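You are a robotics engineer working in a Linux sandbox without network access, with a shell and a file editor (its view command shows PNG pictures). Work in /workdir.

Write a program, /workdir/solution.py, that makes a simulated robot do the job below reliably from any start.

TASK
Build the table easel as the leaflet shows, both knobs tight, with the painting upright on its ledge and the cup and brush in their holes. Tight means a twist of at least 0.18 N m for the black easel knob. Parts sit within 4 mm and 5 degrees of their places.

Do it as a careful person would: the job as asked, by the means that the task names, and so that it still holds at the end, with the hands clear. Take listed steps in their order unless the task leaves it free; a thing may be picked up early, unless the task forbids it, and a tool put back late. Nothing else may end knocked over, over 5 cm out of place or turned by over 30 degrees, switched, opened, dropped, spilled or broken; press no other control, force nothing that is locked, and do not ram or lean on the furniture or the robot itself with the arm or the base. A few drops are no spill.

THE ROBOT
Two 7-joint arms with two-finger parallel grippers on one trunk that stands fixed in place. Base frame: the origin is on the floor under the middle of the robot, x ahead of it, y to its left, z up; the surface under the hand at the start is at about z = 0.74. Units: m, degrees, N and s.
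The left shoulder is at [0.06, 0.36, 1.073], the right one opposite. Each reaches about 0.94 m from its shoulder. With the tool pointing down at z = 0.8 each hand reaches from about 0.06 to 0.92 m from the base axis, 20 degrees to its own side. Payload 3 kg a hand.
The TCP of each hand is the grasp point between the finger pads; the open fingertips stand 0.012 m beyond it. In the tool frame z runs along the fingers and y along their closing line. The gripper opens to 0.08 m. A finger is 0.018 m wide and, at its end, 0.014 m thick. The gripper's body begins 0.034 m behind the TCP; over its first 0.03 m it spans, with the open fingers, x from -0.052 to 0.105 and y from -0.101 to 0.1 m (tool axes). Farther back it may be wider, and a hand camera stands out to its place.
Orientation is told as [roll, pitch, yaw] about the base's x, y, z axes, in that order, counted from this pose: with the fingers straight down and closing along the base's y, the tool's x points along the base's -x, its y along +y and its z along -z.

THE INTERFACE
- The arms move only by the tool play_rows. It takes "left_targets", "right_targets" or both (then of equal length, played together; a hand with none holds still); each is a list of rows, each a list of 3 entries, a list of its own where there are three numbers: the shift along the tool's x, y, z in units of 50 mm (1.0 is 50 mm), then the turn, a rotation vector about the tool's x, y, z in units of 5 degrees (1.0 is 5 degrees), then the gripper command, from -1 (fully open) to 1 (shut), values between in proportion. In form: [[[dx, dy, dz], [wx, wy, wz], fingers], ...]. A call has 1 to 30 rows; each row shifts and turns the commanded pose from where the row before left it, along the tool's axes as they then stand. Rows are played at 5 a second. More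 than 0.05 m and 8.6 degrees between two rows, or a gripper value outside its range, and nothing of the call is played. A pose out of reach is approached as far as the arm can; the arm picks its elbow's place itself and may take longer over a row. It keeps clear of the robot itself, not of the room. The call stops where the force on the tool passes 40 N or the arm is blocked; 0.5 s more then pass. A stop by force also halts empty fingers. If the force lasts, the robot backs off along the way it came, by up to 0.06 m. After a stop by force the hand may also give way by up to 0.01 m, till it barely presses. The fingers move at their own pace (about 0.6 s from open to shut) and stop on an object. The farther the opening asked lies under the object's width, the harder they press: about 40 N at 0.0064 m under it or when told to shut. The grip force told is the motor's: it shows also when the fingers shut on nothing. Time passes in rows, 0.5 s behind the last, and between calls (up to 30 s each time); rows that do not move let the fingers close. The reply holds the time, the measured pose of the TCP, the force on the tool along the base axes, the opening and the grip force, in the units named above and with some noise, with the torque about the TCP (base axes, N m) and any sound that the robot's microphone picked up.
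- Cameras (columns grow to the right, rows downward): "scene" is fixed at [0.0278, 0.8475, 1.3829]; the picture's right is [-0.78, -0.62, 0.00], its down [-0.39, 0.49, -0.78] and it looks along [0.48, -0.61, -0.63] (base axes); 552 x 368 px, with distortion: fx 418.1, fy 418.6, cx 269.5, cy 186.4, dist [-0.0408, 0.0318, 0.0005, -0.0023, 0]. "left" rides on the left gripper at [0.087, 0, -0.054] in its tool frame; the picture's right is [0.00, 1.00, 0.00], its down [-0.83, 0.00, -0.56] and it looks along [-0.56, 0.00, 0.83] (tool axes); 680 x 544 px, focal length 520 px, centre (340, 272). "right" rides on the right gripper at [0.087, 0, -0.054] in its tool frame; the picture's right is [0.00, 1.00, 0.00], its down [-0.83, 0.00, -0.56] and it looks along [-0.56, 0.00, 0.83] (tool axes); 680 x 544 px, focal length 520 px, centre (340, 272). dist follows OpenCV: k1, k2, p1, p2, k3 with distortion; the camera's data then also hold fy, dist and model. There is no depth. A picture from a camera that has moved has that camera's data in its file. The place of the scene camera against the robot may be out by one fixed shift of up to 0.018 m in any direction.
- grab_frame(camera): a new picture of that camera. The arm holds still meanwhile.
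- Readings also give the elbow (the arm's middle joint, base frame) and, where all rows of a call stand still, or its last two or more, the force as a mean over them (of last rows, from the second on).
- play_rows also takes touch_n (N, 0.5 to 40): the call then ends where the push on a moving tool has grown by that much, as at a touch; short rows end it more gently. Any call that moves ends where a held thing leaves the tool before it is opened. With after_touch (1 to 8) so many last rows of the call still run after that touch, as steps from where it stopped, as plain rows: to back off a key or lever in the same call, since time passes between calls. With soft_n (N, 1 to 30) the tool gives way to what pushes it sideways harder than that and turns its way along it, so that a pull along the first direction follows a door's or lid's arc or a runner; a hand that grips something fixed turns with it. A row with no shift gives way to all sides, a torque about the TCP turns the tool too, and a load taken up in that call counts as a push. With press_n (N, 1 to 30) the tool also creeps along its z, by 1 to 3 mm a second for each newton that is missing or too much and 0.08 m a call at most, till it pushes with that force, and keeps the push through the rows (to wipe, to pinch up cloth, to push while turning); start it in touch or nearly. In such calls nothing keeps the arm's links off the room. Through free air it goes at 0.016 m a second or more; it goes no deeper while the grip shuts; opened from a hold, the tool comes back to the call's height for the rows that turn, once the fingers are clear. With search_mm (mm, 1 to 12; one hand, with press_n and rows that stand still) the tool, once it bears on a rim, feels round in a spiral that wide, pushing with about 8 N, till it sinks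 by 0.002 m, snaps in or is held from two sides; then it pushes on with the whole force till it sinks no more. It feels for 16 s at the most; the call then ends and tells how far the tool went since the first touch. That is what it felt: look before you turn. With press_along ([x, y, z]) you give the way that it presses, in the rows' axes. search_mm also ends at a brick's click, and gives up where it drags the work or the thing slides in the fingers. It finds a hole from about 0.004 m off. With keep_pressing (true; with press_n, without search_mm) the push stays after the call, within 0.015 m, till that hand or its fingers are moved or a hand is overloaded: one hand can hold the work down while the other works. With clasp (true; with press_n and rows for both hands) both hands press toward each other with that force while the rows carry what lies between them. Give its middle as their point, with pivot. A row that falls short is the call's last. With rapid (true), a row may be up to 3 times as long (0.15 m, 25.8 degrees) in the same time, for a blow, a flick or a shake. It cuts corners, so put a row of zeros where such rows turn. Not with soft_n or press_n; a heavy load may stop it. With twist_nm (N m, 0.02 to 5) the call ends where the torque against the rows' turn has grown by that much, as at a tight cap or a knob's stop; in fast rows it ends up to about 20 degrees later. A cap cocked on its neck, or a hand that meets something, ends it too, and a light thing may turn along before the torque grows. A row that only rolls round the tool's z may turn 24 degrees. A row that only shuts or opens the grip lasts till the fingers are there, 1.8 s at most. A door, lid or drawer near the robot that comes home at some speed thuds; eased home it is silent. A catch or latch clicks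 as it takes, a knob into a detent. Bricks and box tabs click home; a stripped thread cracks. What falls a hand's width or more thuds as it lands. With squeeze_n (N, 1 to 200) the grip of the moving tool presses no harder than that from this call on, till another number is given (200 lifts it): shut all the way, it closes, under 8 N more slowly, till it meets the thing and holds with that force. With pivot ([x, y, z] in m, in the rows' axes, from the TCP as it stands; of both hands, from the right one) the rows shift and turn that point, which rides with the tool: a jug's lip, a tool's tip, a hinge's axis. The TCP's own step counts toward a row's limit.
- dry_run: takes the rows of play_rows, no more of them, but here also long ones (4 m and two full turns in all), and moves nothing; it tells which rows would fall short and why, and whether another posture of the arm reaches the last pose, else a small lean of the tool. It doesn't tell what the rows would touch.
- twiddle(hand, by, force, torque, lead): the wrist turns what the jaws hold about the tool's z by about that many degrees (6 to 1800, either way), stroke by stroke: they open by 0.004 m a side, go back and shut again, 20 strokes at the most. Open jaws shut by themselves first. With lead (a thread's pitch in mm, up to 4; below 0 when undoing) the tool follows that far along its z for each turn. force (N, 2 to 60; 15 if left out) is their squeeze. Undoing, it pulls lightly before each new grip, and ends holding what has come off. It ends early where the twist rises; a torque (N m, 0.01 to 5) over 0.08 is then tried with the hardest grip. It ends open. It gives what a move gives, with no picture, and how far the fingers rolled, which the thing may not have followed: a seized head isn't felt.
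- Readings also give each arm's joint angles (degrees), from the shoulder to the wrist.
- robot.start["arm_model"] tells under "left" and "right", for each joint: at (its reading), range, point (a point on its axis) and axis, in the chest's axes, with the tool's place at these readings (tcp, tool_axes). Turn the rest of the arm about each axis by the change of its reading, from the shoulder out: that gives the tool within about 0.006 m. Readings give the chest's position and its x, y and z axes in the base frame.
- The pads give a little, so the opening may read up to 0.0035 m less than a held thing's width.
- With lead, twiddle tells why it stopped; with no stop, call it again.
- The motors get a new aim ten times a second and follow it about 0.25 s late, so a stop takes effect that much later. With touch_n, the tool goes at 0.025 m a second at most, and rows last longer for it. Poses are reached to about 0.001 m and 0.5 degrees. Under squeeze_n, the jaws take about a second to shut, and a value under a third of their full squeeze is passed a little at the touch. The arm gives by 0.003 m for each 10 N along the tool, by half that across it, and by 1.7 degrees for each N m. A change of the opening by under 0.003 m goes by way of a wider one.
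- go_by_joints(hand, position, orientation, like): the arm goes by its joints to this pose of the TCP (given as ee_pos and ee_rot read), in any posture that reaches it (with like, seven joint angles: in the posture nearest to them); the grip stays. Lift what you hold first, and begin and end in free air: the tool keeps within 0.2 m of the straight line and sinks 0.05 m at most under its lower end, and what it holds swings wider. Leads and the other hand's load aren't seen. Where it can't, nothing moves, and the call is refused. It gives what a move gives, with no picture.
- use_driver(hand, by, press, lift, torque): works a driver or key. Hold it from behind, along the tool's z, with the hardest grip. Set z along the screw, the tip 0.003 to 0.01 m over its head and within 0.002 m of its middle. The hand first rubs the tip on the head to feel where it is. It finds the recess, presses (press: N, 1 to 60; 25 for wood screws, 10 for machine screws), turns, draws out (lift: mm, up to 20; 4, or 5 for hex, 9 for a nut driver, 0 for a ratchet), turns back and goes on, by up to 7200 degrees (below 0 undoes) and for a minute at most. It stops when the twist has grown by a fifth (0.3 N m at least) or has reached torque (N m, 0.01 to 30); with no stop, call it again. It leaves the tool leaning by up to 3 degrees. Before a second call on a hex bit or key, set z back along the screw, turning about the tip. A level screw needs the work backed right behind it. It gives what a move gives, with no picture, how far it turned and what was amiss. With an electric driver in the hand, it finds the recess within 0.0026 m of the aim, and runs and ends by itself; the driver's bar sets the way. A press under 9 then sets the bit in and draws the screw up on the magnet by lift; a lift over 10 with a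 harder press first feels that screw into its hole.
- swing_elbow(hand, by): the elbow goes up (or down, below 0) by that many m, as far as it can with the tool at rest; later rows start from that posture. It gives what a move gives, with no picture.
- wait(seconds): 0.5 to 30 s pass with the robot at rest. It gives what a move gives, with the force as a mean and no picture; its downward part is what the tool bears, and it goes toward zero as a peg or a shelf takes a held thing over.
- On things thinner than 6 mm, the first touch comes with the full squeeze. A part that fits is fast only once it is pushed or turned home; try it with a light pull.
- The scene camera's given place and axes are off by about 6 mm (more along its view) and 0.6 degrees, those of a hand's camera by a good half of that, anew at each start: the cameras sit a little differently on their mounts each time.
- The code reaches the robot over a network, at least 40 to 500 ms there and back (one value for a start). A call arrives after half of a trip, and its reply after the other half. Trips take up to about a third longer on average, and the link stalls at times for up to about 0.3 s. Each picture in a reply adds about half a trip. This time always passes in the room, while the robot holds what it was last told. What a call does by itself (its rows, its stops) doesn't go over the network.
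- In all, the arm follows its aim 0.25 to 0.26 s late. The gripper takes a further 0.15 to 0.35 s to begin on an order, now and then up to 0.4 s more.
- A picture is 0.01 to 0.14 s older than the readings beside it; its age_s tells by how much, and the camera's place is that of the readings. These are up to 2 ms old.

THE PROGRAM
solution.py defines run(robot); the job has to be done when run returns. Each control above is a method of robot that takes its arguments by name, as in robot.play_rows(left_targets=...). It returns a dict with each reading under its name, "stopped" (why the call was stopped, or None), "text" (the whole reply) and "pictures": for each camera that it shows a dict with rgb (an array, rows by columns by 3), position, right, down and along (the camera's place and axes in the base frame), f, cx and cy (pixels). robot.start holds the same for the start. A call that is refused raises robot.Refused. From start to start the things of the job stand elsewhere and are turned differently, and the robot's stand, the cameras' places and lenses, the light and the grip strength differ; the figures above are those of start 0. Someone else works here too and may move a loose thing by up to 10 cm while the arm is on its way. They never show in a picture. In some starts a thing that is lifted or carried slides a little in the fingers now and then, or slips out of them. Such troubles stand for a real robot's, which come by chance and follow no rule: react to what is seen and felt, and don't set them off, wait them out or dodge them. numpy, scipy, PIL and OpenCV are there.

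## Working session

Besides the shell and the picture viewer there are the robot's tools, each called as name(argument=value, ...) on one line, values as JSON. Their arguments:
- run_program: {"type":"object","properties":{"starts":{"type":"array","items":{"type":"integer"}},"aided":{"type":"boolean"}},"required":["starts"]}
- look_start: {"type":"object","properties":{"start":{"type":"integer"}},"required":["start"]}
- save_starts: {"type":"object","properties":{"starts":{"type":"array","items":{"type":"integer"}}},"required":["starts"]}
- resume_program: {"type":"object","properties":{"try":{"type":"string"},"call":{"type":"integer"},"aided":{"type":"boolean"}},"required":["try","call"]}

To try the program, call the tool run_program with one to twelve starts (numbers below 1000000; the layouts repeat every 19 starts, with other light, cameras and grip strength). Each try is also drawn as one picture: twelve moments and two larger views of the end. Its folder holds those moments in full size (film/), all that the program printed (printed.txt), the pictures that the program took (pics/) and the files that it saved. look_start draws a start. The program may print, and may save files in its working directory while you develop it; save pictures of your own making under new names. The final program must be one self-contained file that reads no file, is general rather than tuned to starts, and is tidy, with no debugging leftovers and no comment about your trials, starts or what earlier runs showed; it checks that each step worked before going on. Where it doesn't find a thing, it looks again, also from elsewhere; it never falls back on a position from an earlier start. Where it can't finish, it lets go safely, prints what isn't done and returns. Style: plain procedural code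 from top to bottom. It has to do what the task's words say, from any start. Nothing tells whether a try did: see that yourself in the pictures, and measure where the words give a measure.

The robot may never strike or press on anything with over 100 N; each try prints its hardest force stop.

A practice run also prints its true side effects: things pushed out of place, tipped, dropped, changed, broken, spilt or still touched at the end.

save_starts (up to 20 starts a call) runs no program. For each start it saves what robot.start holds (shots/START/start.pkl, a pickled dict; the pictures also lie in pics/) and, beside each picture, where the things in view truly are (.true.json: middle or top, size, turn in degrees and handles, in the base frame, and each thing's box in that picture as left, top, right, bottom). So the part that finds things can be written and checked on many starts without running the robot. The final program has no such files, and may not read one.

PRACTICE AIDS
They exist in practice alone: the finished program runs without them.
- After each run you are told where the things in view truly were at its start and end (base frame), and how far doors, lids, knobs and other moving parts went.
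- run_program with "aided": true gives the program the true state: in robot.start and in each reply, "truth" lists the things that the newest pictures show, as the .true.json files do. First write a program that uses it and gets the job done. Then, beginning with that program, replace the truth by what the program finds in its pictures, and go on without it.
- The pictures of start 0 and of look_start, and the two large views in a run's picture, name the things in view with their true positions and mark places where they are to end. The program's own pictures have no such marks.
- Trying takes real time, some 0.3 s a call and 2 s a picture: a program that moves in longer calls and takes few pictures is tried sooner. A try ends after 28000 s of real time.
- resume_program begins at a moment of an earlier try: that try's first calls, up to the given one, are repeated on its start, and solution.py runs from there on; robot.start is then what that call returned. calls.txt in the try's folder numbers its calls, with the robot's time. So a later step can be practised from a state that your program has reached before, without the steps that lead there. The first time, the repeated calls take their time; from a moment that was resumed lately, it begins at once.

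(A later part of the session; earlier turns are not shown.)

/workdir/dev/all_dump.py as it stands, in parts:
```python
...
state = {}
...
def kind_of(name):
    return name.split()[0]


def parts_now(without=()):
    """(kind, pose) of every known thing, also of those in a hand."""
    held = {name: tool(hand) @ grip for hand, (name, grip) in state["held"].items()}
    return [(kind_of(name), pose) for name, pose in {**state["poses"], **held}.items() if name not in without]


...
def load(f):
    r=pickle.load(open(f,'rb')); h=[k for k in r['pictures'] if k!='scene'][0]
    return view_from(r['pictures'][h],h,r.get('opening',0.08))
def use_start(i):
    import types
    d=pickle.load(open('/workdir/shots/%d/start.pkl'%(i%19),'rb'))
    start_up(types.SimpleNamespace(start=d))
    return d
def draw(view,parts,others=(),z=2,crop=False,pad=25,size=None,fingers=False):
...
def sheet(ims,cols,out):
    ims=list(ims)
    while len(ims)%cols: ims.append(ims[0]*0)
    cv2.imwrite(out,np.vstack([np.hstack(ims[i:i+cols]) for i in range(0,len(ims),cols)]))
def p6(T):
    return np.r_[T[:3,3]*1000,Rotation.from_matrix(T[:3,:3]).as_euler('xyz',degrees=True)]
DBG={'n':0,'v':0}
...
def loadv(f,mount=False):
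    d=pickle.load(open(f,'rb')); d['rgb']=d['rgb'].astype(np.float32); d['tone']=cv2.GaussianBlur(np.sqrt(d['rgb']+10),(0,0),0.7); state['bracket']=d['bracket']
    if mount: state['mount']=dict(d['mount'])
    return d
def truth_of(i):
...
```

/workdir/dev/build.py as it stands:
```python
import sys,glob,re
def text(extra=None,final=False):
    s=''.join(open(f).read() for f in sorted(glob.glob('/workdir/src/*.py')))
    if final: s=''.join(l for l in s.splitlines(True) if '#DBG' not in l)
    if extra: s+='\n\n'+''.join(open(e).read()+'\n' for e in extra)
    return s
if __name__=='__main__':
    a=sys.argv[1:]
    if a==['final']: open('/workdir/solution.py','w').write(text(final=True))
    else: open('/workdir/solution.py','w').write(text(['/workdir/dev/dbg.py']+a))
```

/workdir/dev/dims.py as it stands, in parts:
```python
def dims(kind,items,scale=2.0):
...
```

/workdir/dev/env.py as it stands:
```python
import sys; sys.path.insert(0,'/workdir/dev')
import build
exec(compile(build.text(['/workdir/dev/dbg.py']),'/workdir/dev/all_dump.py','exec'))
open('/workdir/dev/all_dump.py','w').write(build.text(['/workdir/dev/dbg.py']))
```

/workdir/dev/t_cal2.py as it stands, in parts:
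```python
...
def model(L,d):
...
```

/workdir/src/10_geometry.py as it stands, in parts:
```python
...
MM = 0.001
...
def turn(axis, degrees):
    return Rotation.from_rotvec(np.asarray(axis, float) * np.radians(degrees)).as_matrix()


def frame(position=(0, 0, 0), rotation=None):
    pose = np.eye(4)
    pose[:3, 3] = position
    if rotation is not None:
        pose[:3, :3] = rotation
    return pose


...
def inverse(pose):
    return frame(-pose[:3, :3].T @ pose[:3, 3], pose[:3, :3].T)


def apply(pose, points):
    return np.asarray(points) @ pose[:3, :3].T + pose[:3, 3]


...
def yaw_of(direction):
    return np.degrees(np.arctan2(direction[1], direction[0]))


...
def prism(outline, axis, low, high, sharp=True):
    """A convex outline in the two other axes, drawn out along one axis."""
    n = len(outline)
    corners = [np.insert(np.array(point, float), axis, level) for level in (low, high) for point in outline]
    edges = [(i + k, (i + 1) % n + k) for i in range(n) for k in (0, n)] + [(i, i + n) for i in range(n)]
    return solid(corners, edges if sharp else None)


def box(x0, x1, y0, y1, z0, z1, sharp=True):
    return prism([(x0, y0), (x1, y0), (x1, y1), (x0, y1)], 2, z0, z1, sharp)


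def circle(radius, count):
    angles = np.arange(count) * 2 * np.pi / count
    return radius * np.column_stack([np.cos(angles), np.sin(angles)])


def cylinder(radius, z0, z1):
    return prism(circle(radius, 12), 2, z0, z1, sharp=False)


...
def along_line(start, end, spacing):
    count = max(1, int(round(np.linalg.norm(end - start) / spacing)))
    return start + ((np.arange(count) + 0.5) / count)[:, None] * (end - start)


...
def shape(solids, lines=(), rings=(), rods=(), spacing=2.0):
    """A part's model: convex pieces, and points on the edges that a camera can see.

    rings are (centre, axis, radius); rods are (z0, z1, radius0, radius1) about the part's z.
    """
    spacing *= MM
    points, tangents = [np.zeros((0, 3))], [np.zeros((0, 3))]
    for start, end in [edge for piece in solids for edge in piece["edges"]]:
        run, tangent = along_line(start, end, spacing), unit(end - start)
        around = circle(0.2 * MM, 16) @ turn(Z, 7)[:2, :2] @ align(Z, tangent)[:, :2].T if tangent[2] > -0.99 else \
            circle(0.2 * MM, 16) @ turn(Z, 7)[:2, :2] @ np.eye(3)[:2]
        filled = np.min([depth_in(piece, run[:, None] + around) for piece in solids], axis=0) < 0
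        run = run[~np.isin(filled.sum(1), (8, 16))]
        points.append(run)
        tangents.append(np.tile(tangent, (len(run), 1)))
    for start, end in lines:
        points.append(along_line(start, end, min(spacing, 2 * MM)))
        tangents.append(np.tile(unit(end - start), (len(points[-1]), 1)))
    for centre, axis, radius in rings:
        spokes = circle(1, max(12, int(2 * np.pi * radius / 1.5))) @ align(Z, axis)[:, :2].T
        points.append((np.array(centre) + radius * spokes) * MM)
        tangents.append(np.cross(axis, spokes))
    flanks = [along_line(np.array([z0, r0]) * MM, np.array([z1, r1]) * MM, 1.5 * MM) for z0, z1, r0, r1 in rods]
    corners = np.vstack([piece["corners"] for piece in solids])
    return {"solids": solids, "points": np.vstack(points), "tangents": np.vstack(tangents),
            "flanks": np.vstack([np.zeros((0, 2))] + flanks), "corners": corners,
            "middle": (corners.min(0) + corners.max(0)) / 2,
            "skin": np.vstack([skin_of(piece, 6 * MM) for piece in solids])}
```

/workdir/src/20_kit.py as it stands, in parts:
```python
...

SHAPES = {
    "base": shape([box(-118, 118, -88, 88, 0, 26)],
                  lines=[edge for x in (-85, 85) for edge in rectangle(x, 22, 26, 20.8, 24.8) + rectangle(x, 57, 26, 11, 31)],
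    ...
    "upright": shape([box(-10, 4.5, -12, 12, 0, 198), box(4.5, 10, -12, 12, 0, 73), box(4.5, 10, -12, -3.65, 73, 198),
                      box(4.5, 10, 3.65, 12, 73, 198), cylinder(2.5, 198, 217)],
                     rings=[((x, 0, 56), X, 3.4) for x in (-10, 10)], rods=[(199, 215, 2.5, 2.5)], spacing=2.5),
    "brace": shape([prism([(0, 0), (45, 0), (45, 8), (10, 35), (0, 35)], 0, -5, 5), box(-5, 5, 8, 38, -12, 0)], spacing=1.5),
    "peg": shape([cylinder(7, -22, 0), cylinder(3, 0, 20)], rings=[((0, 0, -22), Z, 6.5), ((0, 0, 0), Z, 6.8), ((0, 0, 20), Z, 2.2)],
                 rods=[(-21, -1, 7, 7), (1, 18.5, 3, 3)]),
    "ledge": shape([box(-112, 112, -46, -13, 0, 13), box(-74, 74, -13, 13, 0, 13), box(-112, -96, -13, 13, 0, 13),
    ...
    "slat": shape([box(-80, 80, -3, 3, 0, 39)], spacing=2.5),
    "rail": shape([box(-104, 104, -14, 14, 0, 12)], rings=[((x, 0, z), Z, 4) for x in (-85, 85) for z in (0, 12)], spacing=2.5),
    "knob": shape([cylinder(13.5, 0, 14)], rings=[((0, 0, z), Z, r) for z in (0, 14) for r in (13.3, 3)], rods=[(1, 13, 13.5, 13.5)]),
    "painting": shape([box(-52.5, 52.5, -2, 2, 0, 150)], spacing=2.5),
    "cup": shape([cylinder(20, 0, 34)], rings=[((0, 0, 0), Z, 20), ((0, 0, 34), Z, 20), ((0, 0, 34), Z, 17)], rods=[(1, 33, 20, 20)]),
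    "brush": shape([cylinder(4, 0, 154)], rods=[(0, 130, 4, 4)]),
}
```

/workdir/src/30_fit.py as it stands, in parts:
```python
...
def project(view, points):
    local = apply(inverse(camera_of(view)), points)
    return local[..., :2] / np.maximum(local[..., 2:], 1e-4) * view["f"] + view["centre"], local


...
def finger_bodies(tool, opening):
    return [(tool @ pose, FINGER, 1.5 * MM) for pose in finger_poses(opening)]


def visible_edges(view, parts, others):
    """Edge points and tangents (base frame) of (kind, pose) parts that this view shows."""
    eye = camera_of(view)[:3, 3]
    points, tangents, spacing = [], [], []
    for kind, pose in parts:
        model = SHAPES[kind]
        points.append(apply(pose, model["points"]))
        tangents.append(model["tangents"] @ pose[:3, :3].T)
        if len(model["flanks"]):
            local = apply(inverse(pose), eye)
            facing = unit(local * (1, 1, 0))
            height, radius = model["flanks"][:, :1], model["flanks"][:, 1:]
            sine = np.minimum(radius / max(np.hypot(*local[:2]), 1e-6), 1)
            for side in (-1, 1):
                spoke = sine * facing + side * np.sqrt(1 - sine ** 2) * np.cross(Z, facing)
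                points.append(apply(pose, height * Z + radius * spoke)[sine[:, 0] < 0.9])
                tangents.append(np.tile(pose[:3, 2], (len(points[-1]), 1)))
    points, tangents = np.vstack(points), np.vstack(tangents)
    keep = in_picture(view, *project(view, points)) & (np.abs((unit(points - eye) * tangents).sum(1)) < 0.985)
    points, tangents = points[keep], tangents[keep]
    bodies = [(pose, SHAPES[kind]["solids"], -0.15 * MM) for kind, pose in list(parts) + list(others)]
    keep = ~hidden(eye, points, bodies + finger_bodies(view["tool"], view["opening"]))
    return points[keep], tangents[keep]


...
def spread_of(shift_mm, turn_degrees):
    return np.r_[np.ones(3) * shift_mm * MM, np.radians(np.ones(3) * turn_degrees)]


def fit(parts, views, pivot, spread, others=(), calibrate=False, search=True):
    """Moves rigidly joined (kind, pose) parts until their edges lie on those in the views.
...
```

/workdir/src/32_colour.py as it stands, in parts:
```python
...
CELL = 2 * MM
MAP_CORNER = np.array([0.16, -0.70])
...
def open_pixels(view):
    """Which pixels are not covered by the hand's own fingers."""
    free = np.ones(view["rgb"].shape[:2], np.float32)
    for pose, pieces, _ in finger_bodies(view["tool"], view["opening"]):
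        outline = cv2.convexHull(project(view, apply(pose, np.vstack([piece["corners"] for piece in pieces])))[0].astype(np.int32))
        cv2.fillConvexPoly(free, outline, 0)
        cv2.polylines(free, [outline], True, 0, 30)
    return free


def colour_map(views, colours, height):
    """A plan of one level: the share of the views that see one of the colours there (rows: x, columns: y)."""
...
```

View /workdir/dev/a.png

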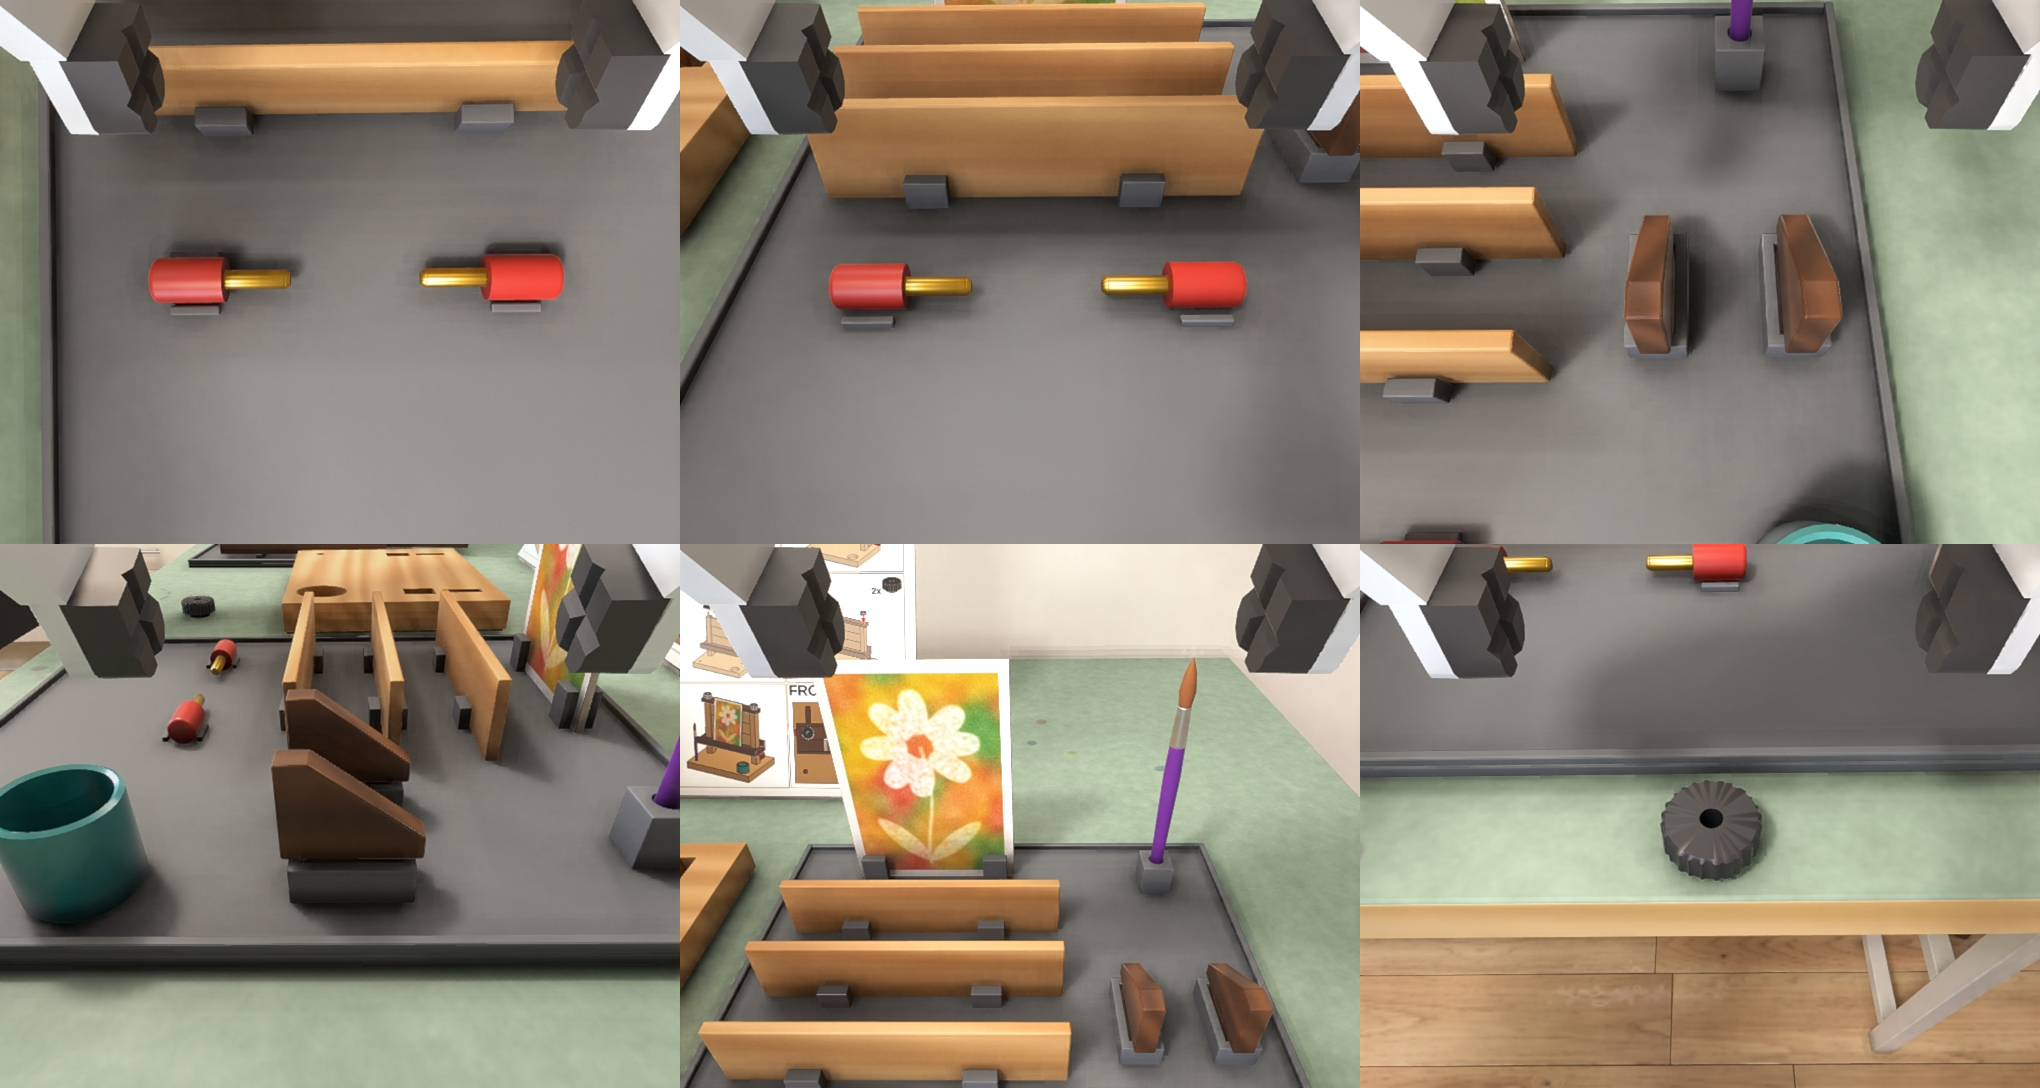

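```bash
cd /workdir; python3 - <<'E'
s=open('/workdir/src/20_kit.py').read()
s=s.replace('''SHAPES = {
''','''def tray(width, depth, holders):
    """An open tray; holders are (x, y, width, depth, height)."""
    x, y = width / 2, depth / 2
    rims = [box(-x, x, -y, 4 - y, 0, 11), box(-x, x, y - 4, y, 0, 11), box(-x, 4 - x, -y, y, 0, 11), box(x - 4, x, -y, y, 0, 11)]
    blocks = [box(u - w / 2, u + w / 2, v - d / 2, v + d / 2, 6, 6 + h) for u, v, w, d, h in holders]
    return shape([box(-x, x, -y, y, 0, 6)] + rims + blocks, spacing=5)


SHAPES = {
    "small_tray": tray(290, 330, [(x, y, 16, 16, 12) for x in (-85, -5) for y in (-5, 40, 85)] + [(x, 135, 14, 14, 20) for x in (-80, -10)]
                       + [(x, 20, 19, 38, 11) for x in (70, 115)] + [(100, 125, 17, 17, 20)] + [(x, -61, 14, 19, 3) for x in (-96, 6)]),
    "long_tray": tray(290, 280, [(0, y, 240, 8, 6) for y in (-55, 55)]),
    "leaflet": shape([prism([(0, 0), (200, 0), (100, 300)], 0, -218, 218)], spacing=8),
''')
s=s.replace('cylinder(2.5, 198, 217)],','cylinder(2.5, 198, 217, -2.75)],').replace('rods=[(199, 215, 2.5, 2.5)], spacing=2.5','rods=[(199, 215, 2.5, 2.5, -2.75)], spacing=2.5')
s=s.replace('for x in (-85, 85) for z in (0, 12)]','for x in (-87.75, 87.75) for z in (0, 12)]')
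s=s.replace('rods=[(-21, -1, 7, 7), (1, 18.5, 3, 3)]','rods=[(-20, -1, 7, 7, 0), (1, 18.5, 3, 3, 0)]').replace('rods=[(1, 13, 13.5, 13.5)]','rods=[(1, 10, 13.5, 13.5, 0)]').replace('rods=[(1, 33, 20, 20)]','rods=[(1, 33, 20, 20, 0)]').replace('rods=[(0, 130, 4, 4)]','rods=[(0, 130, 4, 4, 0)]')
open('/workdir/src/20_kit.py','w').write(s)
s=open('/workdir/src/10_geometry.py').read()
s=s.replace('''def cylinder(radius, z0, z1):
    return prism(circle(radius, 12), 2,''','''def cylinder(radius, z0, z1, x=0.0):
    return prism(circle(radius, 12) + (x, 0), 2,''')
s=s.replace("rods are (z0, z1, radius0, radius1) about the part's z.","rods are (z0, z1, radius0, radius1, x) along the part's z.")
s=s.replace("along_line(np.array([z0, r0]) * MM, np.array([z1, r1]) * MM, 1.5 * MM) for z0, z1, r0, r1 in rods]","along_line(np.array([x, 0, z0, r0]) * MM, np.array([x, 0, z1, r1]) * MM, 1.5 * MM) for z0, z1, r0, r1, x in rods]")
s=s.replace('np.vstack([np.zeros((0, 2))] + flanks)','np.vstack([np.zeros((0, 4))] + flanks)')
open('/workdir/src/10_geometry.py','w').write(s)
s=open('/workdir/src/30_fit.py').read()
s=s.replace('height, radius = model["flanks"][:, :1], model["flanks"][:, 1:]','axis, radius = model["flanks"][:, :3], model["flanks"][:, 3:]').replace('apply(pose, height * Z + radius * spoke)','apply(pose, axis + radius * spoke)')
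open('/workdir/src/30_fit.py','w').write(s)
s=open('/workdir/src/32_colour.py').read()
s=s.replace('''    for pose, pieces, _ in finger_bodies(view["tool"], view["opening"]):
        outline = cv2.convexHull(project(view, apply(pose, np.vstack([piece["corners"] for piece in pieces])))[0].astype(np.int32))
        cv2.fillConvexPoly(free, outline, 0)
        cv2.polylines(free, [outline], True, 0, 30)
''','''    for pose, pieces, _ in finger_bodies(view["given"] @ inverse(state["bracket"][view["hand"]]), view["opening"]):
        outline = cv2.convexHull(project(view, apply(pose, np.vstack([piece["corners"] for piece in pieces])))[0].astype(np.int32))
        cv2.fillConvexPoly(free, outline, 0)
        cv2.polylines(free, [outline], True, 0, 60)
''')
open('/workdir/src/32_colour.py','w').write(s)
E
cat > src/50_find.py <<'E'


# ---------------------------------------------------------------- finding things

def rest(colours, rotation=None, level=0.5, turns=2, body=None, loose=(0.5, 0.5), support=6):
    """How a kind of thing lies about: its colours, its attitude, the share of its height at which it is matched,
    how many ways round its outline looks the same, how many of its pieces count, and how far it may be tipped."""
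    return {"colours": colours.split(), "rotation": np.eye(3) if rotation is None else rotation, "level": level,
            "turns": turns, "body": body, "loose": loose, "support": support * MM}


RESTS = {
    "base": rest("pale", level=0.9, support=0, loose=(0.05, 0.05)),
    "leaflet": rest("white pale dark black grey", level=0, support=0, turns=1),
    "small_tray": rest("grey black red", level=0.3, support=0, turns=4, body=1, loose=(0.1, 0.1)),
    "long_tray": rest("grey black dark pale", level=0.3, support=0, turns=4, body=1, loose=(0.1, 0.1)),
    "ledge": rest("dark", level=0.4, support=9, loose=(4, 2)),
    "rail": rest("dark", level=0.8, support=8, turns=1, loose=(12, 2)),
    "upright": rest("pale", turn(Y, -90), level=0.9, support=12, body=4),
    "slat": rest("pale", level=0.7, turns=1),
    "painting": rest("paint white pale", level=0.5),
    "brace": rest("dark", level=0.5, body=1),
    "peg": rest("red", turn(Y, 90), body=1),
    "brush": rest("purple", level=0.4, turns=0, loose=(1, 1)),
    "cup": rest("teal", level=0.7, support=4, turns=0, loose=(3, 3)),
    "knob": rest("black", level=0.7, support=4, turns=0, loose=(10, 10)),
}


def to_cells(points):
    return (points[..., :2] - MAP_CORNER)[..., ::-1] / CELL


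def outline_mask(points, size, offset=(0, 0)):
    mask = np.zeros(size, np.uint8)
    cv2.fillConvexPoly(mask, cv2.convexHull(np.round(16 * (points + offset)).astype(np.int32)), 1, shift=4)
    return mask


def table_top(views):
    """Which cells of the map are table."""
    green = (colour_map(views, ["table"], state["table"])[0] > 0.9).astype(np.uint8)
    green = cv2.morphologyEx(green, cv2.MORPH_OPEN, np.ones((7, 7), np.uint8))
    return outline_mask(cv2.boxPoints(cv2.minAreaRect(cv2.findNonZero(green))), green.shape)


def guesses(kind, lying, views, allowed, count):
    """The best matches of a thing's outline with the map of its colours, as (score, pose)."""
    corners = SHAPES[kind]["corners"] @ lying["rotation"].T
    body = np.vstack([piece["corners"] for piece in SHAPES[kind]["solids"][:lying["body"]]]) @ lying["rotation"].T
    middle = (body.min(0) + body.max(0)) / 2 * (1, 1, 0) + corners[:, 2].min() * Z
    floor = state["table"] + lying["support"]
    plan, seen = colour_map(views, lying["colours"], floor + lying["level"] * np.ptp(corners[:, 2]))
    radius = int(np.linalg.norm((body - middle)[:, :2], axis=1).max() / CELL) + 7
    yaws = [0] if lying["turns"] == 0 else np.arange(0, 180, np.clip(200 / radius, 3, 12))
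    plan, scores = plan * allowed, []
    for yaw in yaws:
        inside = outline_mask(((body - middle) @ turn(Z, yaw).T)[:, 1::-1] / CELL, (2 * radius + 1,) * 2, (radius, radius))
        around = cv2.dilate(inside, cv2.getStructuringElement(cv2.MORPH_ELLIPSE, (11, 11))) - cv2.dilate(inside, np.ones((3, 3), np.uint8))
        scores.append(cv2.filter2D(plan, -1, (inside / inside.sum() - 0.8 * around / around.sum()).astype(np.float32), borderType=cv2.BORDER_CONSTANT))
    best, which = np.max(scores, axis=0), np.argmax(scores, axis=0)
    found = []
    for _ in range(count):
        row, column = np.unravel_index(best.argmax(), best.shape)
        pose = frame((*MAP_CORNER + CELL * np.array([row, column]), floor), turn(Z, yaws[which[row, column]]))
        for quarter in range(max(1, lying["turns"])):
            found.append((best[row, column], pose @ frame(rotation=turn(Z, 360 * quarter / max(1, lying["turns"]))) @ frame(-middle, lying["rotation"])))
        cv2.circle(best, (int(column), int(row)), 8, -1, -1)
    return found


def pivot_of(kind, pose):
    """The middle of a thing, with the axes turned about the vertical as the thing is."""
    flat = [axis for axis in pose[:3, :3].T if abs(axis[2]) < 0.75]
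    extent = np.ptp(SHAPES[kind]["corners"] @ pose[:3, :3].T @ np.array(flat).T, axis=0)
    return frame(apply(pose, SHAPES[kind]["middle"]), turn(Z, yaw_of(flat[extent.argmax()])))


def refined(kind, pose, views, spread, others, search=True):
    move, quality, _ = fit([(kind, pose)], views, pivot_of(kind, pose), spread, others, search=search)
    return move @ pose, quality


def free_cells(without=()):
    """The table's cells that no known part covers."""
    allowed = state["top"].copy()
    for kind, pose in parts_now(without):
        if "tray" not in kind:
            allowed[outline_mask(to_cells(apply(pose, SHAPES[kind]["corners"])), allowed.shape) > 0] = 0
    return allowed


def search(name, views, count=2):
    """Looks for a thing all over the table; returns its pose and how well it matches."""
    kind, lying = kind_of(name), RESTS[kind_of(name)]
    others = [part for part in parts_now([name]) if "tray" not in part[0]]
    spread = spread_of([3, 3, 4 if lying["support"] else 0.5], [*lying["loose"], 2.5])
    results = []
    for score, pose in guesses(kind, lying, views, free_cells([name]), count):
        pose, quality = refined(kind, pose, views, spread, others)
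        results.append((quality * max(score, 0) ** 0.5, pose))
        print("   ", name, round(float(score), 2), round(quality, 2), p6(pose)) if DBG.get("verbose") else 0  #DBG
    value, pose = max(results, key=lambda result: result[0])
    return pose, value
E
cd dev; cat > t_find.py <<'E'
from env import *
import glob,time
ims=[]; DBG['verbose']=len(sys.argv)==2
for i in map(int,sys.argv[1:]):
    use_start(i); T=truth_of(i)
    vs=[loadv(f) for f in sorted(glob.glob(f'../runs/009_start{i}/v*.pkl'))]
    t=time.time(); state['top']=table_top(vs); out=[]
    for name in ['base','leaflet','small_tray','long_tray','ledge','rail','upright 0','upright 1','slat 0','slat 1','slat 2','painting','brace 0','brace 1','peg 0','peg 1','brush','cup','knob 0','knob 1']:
        pose,val=search(name,vs,8 if 'knob' in name else 1); k=kind_of(name)
        if name=='base':
            for _ in range(2):
                mv,q,u=fit([('base',pose)],vs,pivot_of(k,pose),spread_of([3,3,0.01],[.05,.05,1]),calibrate=True,search=False); pose=mv@pose
        state['poses'][name]=pose
        c=apply(pose,SHAPES[k]['middle']); e=[np.linalg.norm(c-t_[1])*1000 for t_ in T if t_[0]==k]
        out.append('%s %.2f/%s'%(name[:3]+name[-1],val,'%.0f'%min(e) if e else '-'))
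    print(i,'%.0fs'%(time.time()-t),*out)
    pickle.dump((state['poses'],state['mount'],state['top']),open(f'found{i}.pkl','wb'))
    ims+=[draw(vs[j],parts_now(),z=1.4) for j in (0,1,5,6)]
sheet(ims[:4],2,'a.png')
E
python3 t_find.py 0
```

```text
    base 0.8 0.4 [591.13 234.26 741.84  -0.    -0.01  90.83]
    base 0.8 0.7 [590.83 234.27 742.36   0.01   0.   -89.29]
    leaflet 0.58 0.56 [973.74 230.96 740.17  -0.1   -0.22  88.78]
    small_tray 0.76 0.6 [535.81 -62.17 741.13  -0.03   0.02  90.02]
    small_tray 0.76 0.17 [ 531.19  -53.32  739.87   -0.02   -0.01 -176.2 ]
    small_tray 0.76 0.71 [535.83 -62.14 741.     0.02  -0.01 -89.97]
    small_tray 0.76 0.19 [533.04 -50.85 739.87  -0.01   0.     5.16]
    long_tray 0.86 0.72 [508.98 536.84 741.29  -0.03   0.11  86.97]
    long_tray 0.86 0.55 [508.71 533.5  738.56  -0.15  -0.01 176.96]
    long_tray 0.86 0.72 [508.98 536.84 741.31   0.03  -0.11 -93.03]
    long_tray 0.86 0.55 [508.73 533.47 738.6    0.15  -0.    -3.06]
    ledge 0.76 0.57 [607.03 513.61 753.82  -1.39   1.62   2.23]
    ledge 0.76 0.93 [ 608.02  489.66  753.12   -0.45   -1.49 -177.77]
    rail 0.81 0.82 [503.45 428.42 754.02   1.04  -0.03 176.94]
    upright 0 0.78 0.96 [410.31 654.78 763.45 -86.24 -88.18 -96.83]
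    upright 0 0.78 0.73 [607.67 644.21 764.43  93.94 -88.19 -96.93]
    upright 1 0.78 0.99 [ 407.68  602.15  764.78  -22.84  -89.78 -160.16]
    upright 1 0.78 0.73 [ 604.35  591.58  768.9   100.65  -89.75 -103.7 ]
    slat 0 0.67 0.38 [404.66 838.96 750.11   0.21   0.    -0.08]
    slat 1 0.68 0.26 [408.43 825.53 741.36   0.03   0.02  -0.01]
    slat 2 0.64 0.31 [ 746.91  825.29  739.92   -0.07    0.03 -179.84]
    painting 0.88 0.6 [772.72 155.16 750.44  -0.4   -0.09  88.9 ]
    painting 0.88 0.6 [772.7  155.06 750.58   0.4    0.07 -91.11]
    brace 0 0.76 0.53 [ 578.48 -171.05  757.27    0.02    0.21   92.73]
    brace 0 0.76 0.79 [ 533.96 -174.35  762.99   -0.07   -1.    -89.77]
    brace 1 0.69 0.47 [ 578.17 -129.05  764.61    0.07    0.68   89.79]
    brace 1 0.69 0.84 [ 533.97 -128.98  762.14    0.09   -0.6   -89.9 ]
    peg 0 0.83 0.58 [475.3   47.55 756.28   2.56  89.91  90.45]
    peg 0 0.83 0.94 [ 475.07   25.66  756.15 -177.12   89.88   93.34]
    peg 1 0.8 0.93 [ 475.15  -53.76  756.09 -176.14   89.91  -87.52]
    peg 1 0.8 0.66 [474.44 -75.65 755.65   2.72  89.94 -89.58]
    brush 0.75 0.88 [ 660.8  -158.32  746.01    0.19    0.31    0.  ]
    cup 0.76 0.91 [ 467.12 -173.35  749.53   -1.01   -0.18    0.  ]
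    knob 0 0.73 0.99 [424.22 181.98 744.13   1.5    3.5    0.04]
    knob 0 0.66 0.96 [345.15 -60.88 743.55  -8.22  -2.5    0.18]
    knob 0 0.54 0.53 [ 563.37 -189.39  749.72   14.36    3.36    0.78]
    knob 0 0.53 0.56 [ 488.52 -188.38  746.48   14.82   -2.72   -0.32]
    knob 0 0.51 0.34 [588.16 619.97 743.13   1.59 -12.42  -0.44]
    knob 0 0.5 0.32 [476.5  626.22 741.16  -1.52  -3.01   0.27]
    knob 0 0.48 0.33 [579.69 453.37 744.64   4.3  -13.94  -0.61]
    knob 0 0.44 0.35 [549.37 622.78 742.05   4.14   9.19   0.38]
    knob 1 0.66 0.96 [345.15 -60.88 743.55  -8.22  -2.5    0.18]
    knob 1 0.54 0.53 [ 563.37 -189.39  749.72   14.36    3.36    0.78]
    knob 1 0.53 0.56 [ 488.52 -188.38  746.48   14.82   -2.72   -0.32]
    knob 1 0.51 0.34 [588.16 619.97 743.13   1.59 -12.42  -0.44]
    knob 1 0.5 0.32 [476.5  626.22 741.16  -1.52  -3.01   0.27]
    knob 1 0.48 0.33 [579.69 453.37 744.64   4.3  -13.94  -0.61]
    knob 1 0.44 0.35 [549.37 622.78 742.05   4.14   9.19   0.38]
    knob 1 0.43 0.36 [ 561.36 -151.37  747.53   -1.95    3.51   -0.04]
0 26s base 0.63/2 leat 0.42/- smay 0.62/- lony 0.67/- lede 0.81/3 rail 0.74/2 upr0 0.85/2 upr1 0.87/3 sla0 0.31/863 sla1 0.21/849 sla2 0.25/850 paig 0.56/198 bra0 0.69/5 bra1 0.70/4 peg0 0.85/3 peg1 0.83/4 bruh 0.76/2 cupp 0.79/4 kno0 0.84/255 kno1 0.78/4
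```

```bash
cd /workdir; python3 - <<'E'
s=open('/workdir/src/50_find.py').read()
s=s.replace('''    return outline_mask(cv2.boxPoints(cv2.minAreaRect(cv2.findNonZero(green))), green.shape)
''','''    patches = cv2.findContours(green, cv2.RETR_EXTERNAL, cv2.CHAIN_APPROX_SIMPLE)[0]
    patches = [patch for patch in patches if cv2.contourArea(patch) > 1500]
    return outline_mask(cv2.boxPoints(cv2.minAreaRect(np.vstack(patches))), green.shape)
''')
open('/workdir/src/50_find.py','w').write(s)
E
cd dev; cat > t_d2.py <<'E'
from env import *
import glob
exec(open('dims.py').read())
use_start(0)
vs=[loadv(f) for f in sorted(glob.glob(f'../runs/009_start0/v*.pkl'))]
state['poses'],state['mount'],top=pickle.load(open('found0.pkl','rb'))
state['mount'],B=pickle.load(open('/workdir/dev/cal0.pkl','rb'))
L=lambda *n:[load('/workdir/runs/005_start0/%s.pkl'%k) for k in n]
cl=L('tray_top','peg_top','peg_obl','brace_top','brace_side','paint','cup')
P=state['poses']; oth=[p for p in parts_now() if 'tray' not in p[0]]
sp=spread_of([2,2,.01],[.01,.01,1])
for k in ['small_tray','long_tray','leaflet']:
    P[k][2,3]=0.74
    v=vs+(cl if k=='small_tray' else L('up_top','ledge_top','up_side') if k=='long_tray' else L('paint'))
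    P[k],q=refined(k,P[k],v,sp,[]); print(k,p6(P[k]),q); dims(k,[(P[k],v)])
sheet([draw(v,[(k,P[k]) for k in ['small_tray','long_tray','leaflet']],z=1.0) for v in (vs[1],vs[5],vs[2],cl[3],cl[4],cl[5])],3,'a.png')
E
python3 t_d2.py
```

```text
small_tray [538.14 -59.12 740.     0.02   0.   -89.95] 0.5223355720120081
small_tray x-145>-144.02(0.06); x-141>-141.74(0.05); x-103>-104.90(0.23); x-93>-93.14(0.18); x-89>-87.76(0.12); x-87>-87.16(0.38); x-77>-77.85(0.13); x-73>-73.30(0.23); x-17>-16.94(0.32); x-13>-13.25(0.13); x-3>1.62(0.16); x-1>-2.29(0.12); x3>2.37(0.11); x13>13.98(0.16); x60.5>61.17(0.11); x79.5>79.40(0.08); x91.5>90.53(0.13); x105.5>105.80(0.09); x108.5>109.32(0.14); x124.5>124.36(0.11); x141>140.98(0.04); x145>144.44(0.04); y-165>-164.13(0.09); y-161>-162.06(0.08); y-70.5>-70.47(0.08); y-51.5>-51.49(0.07); y-13>-13.40(0.12); y1>0.09(0.10); y3>2.03(0.11); y32>34.19(0.10); y39>39.79(0.14); y48>48.03(0.19); y77>76.59(0.19); y93>91.05(0.27); y116.5>115.37(0.17); y128>128.38(0.16); y133.5>133.87(0.20); y142>141.34(0.18); y161>161.94(0.08); y165>164.73(0.07); z0>-1.51(0.08); z6>5.90(0.09); z9>9.29(0.14); z11>10.08(0.04); z17>18.17(0.15); z18>18.80(0.15); z26>27.53(0.14)
long_tray [509.05 536.11 740.     0.03  -0.11 -93.03] 0.5981349015452403
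long_tray x-145>-145.29(0.07); x-141>-141.72(0.06); x-120>-118.33(0.28); x120>120.84(0.32); x141>141.41(0.07); x145>144.97(0.07); y-140>-136.55(0.07); y-136>-136.52(0.07); y-59>-58.78(0.08); y-51>-50.92(0.07); y51>51.18(0.08); y59>59.04(0.08); y136>136.23(0.07); y140>139.96(0.06); z0>-0.34(0.31); z6>9.18(0.34); z11>9.39(0.08); z12>12.07(0.17)
leaflet [974.81 231.19 740.    -0.1   -0.22  89.13] 0.42663248262827297
leaflet x-218>-218.07(0.23); y200>200.24(0.14); z0>0.60(0.31)
```

View /workdir/dev/a.png

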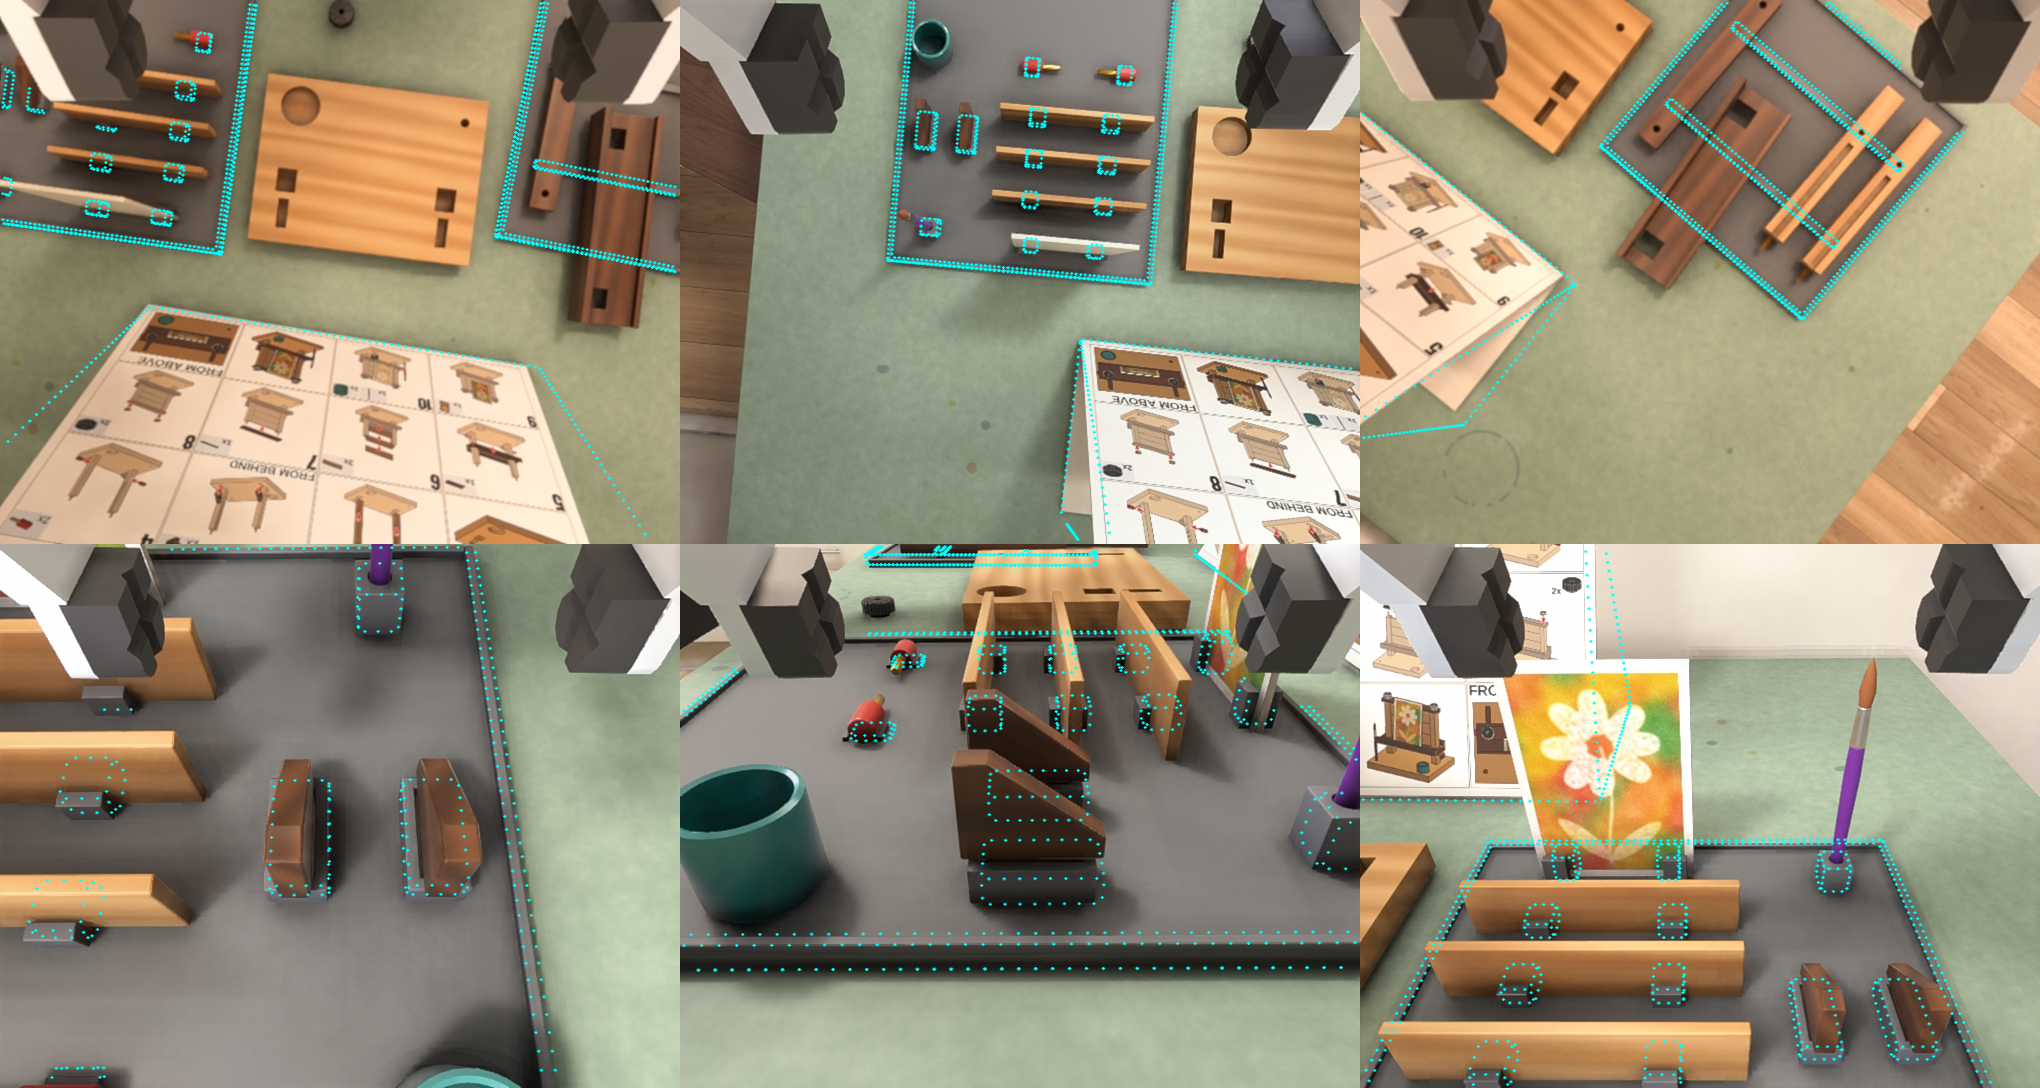

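```bash
cd /workdir/dev; cat > t_d3.py <<'E'
from env import *
import glob
use_start(0)
vs=[loadv(f) for f in sorted(glob.glob(f'../runs/009_start0/v*.pkl'))]
state['poses'],state['mount'],top=pickle.load(open('found0.pkl','rb'))
P=state['poses']['leaflet']@frame((0,0.2,0),turn(Z,180))
for ay in (100,115,130,145,160,175,190):
    SHAPES['leaflet']=shape([prism([(0,0),(200,0),(ay,290)],0,-218,218)],spacing=8)
    print(ay,refined('leaflet',P,vs,spread_of([2,2,.01],[.01,.01,1]),[])[1])
# ridge from other starts
for i in (10,2):
    use_start(i); vs=[loadv(f) for f in sorted(glob.glob(f'../runs/009_start{i}/v*.pkl'))]; state['top']=table_top(vs)
    SHAPES['leaflet']=shape([prism([(0,0),(200,0),(130,290)],0,-218,218)],spacing=8); RESTS['leaflet']['turns']=2
    P,_=search('leaflet',vs,1); print(p6(P))
    R=[]
    for ay in range(100,200,10):
      for az in range(250,330,10):
        SHAPES['leaflet']=shape([prism([(0,0),(200,0),(ay,az)],0,-218,218)],spacing=8)
        R.append((round(refined('leaflet',P,vs,spread_of([2,2,.01],[.01,.01,1]),[],False)[1],2),ay,az))
    print(sorted(R)[-6:])
E
python3 t_d3.py
```

```text
100 0.5319470108169263
115 0.4929869617972163
130 0.5074861739346407
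145 0.5581077133082013
160 0.596581188282387
175 0.49436801442430217
190 0.5499569969139074
[729.31  48.64 739.78   0.11   0.51 -81.5 ]
[(np.float64(0.61), 170, 300), (np.float64(0.61), 180, 320), (np.float64(0.62), 160, 280), (np.float64(0.63), 150, 270), (np.float64(0.63), 170, 310), (np.float64(0.64), 160, 290)]
[ 667.9   124.85  739.14    0.06    0.21 -104.78]
[(np.float64(0.53), 160, 250), (np.float64(0.53), 170, 310), (np.float64(0.54), 150, 280), (np.float64(0.55), 170, 300), (np.float64(0.55), 180, 320), (np.float64(0.56), 150, 290)]
```

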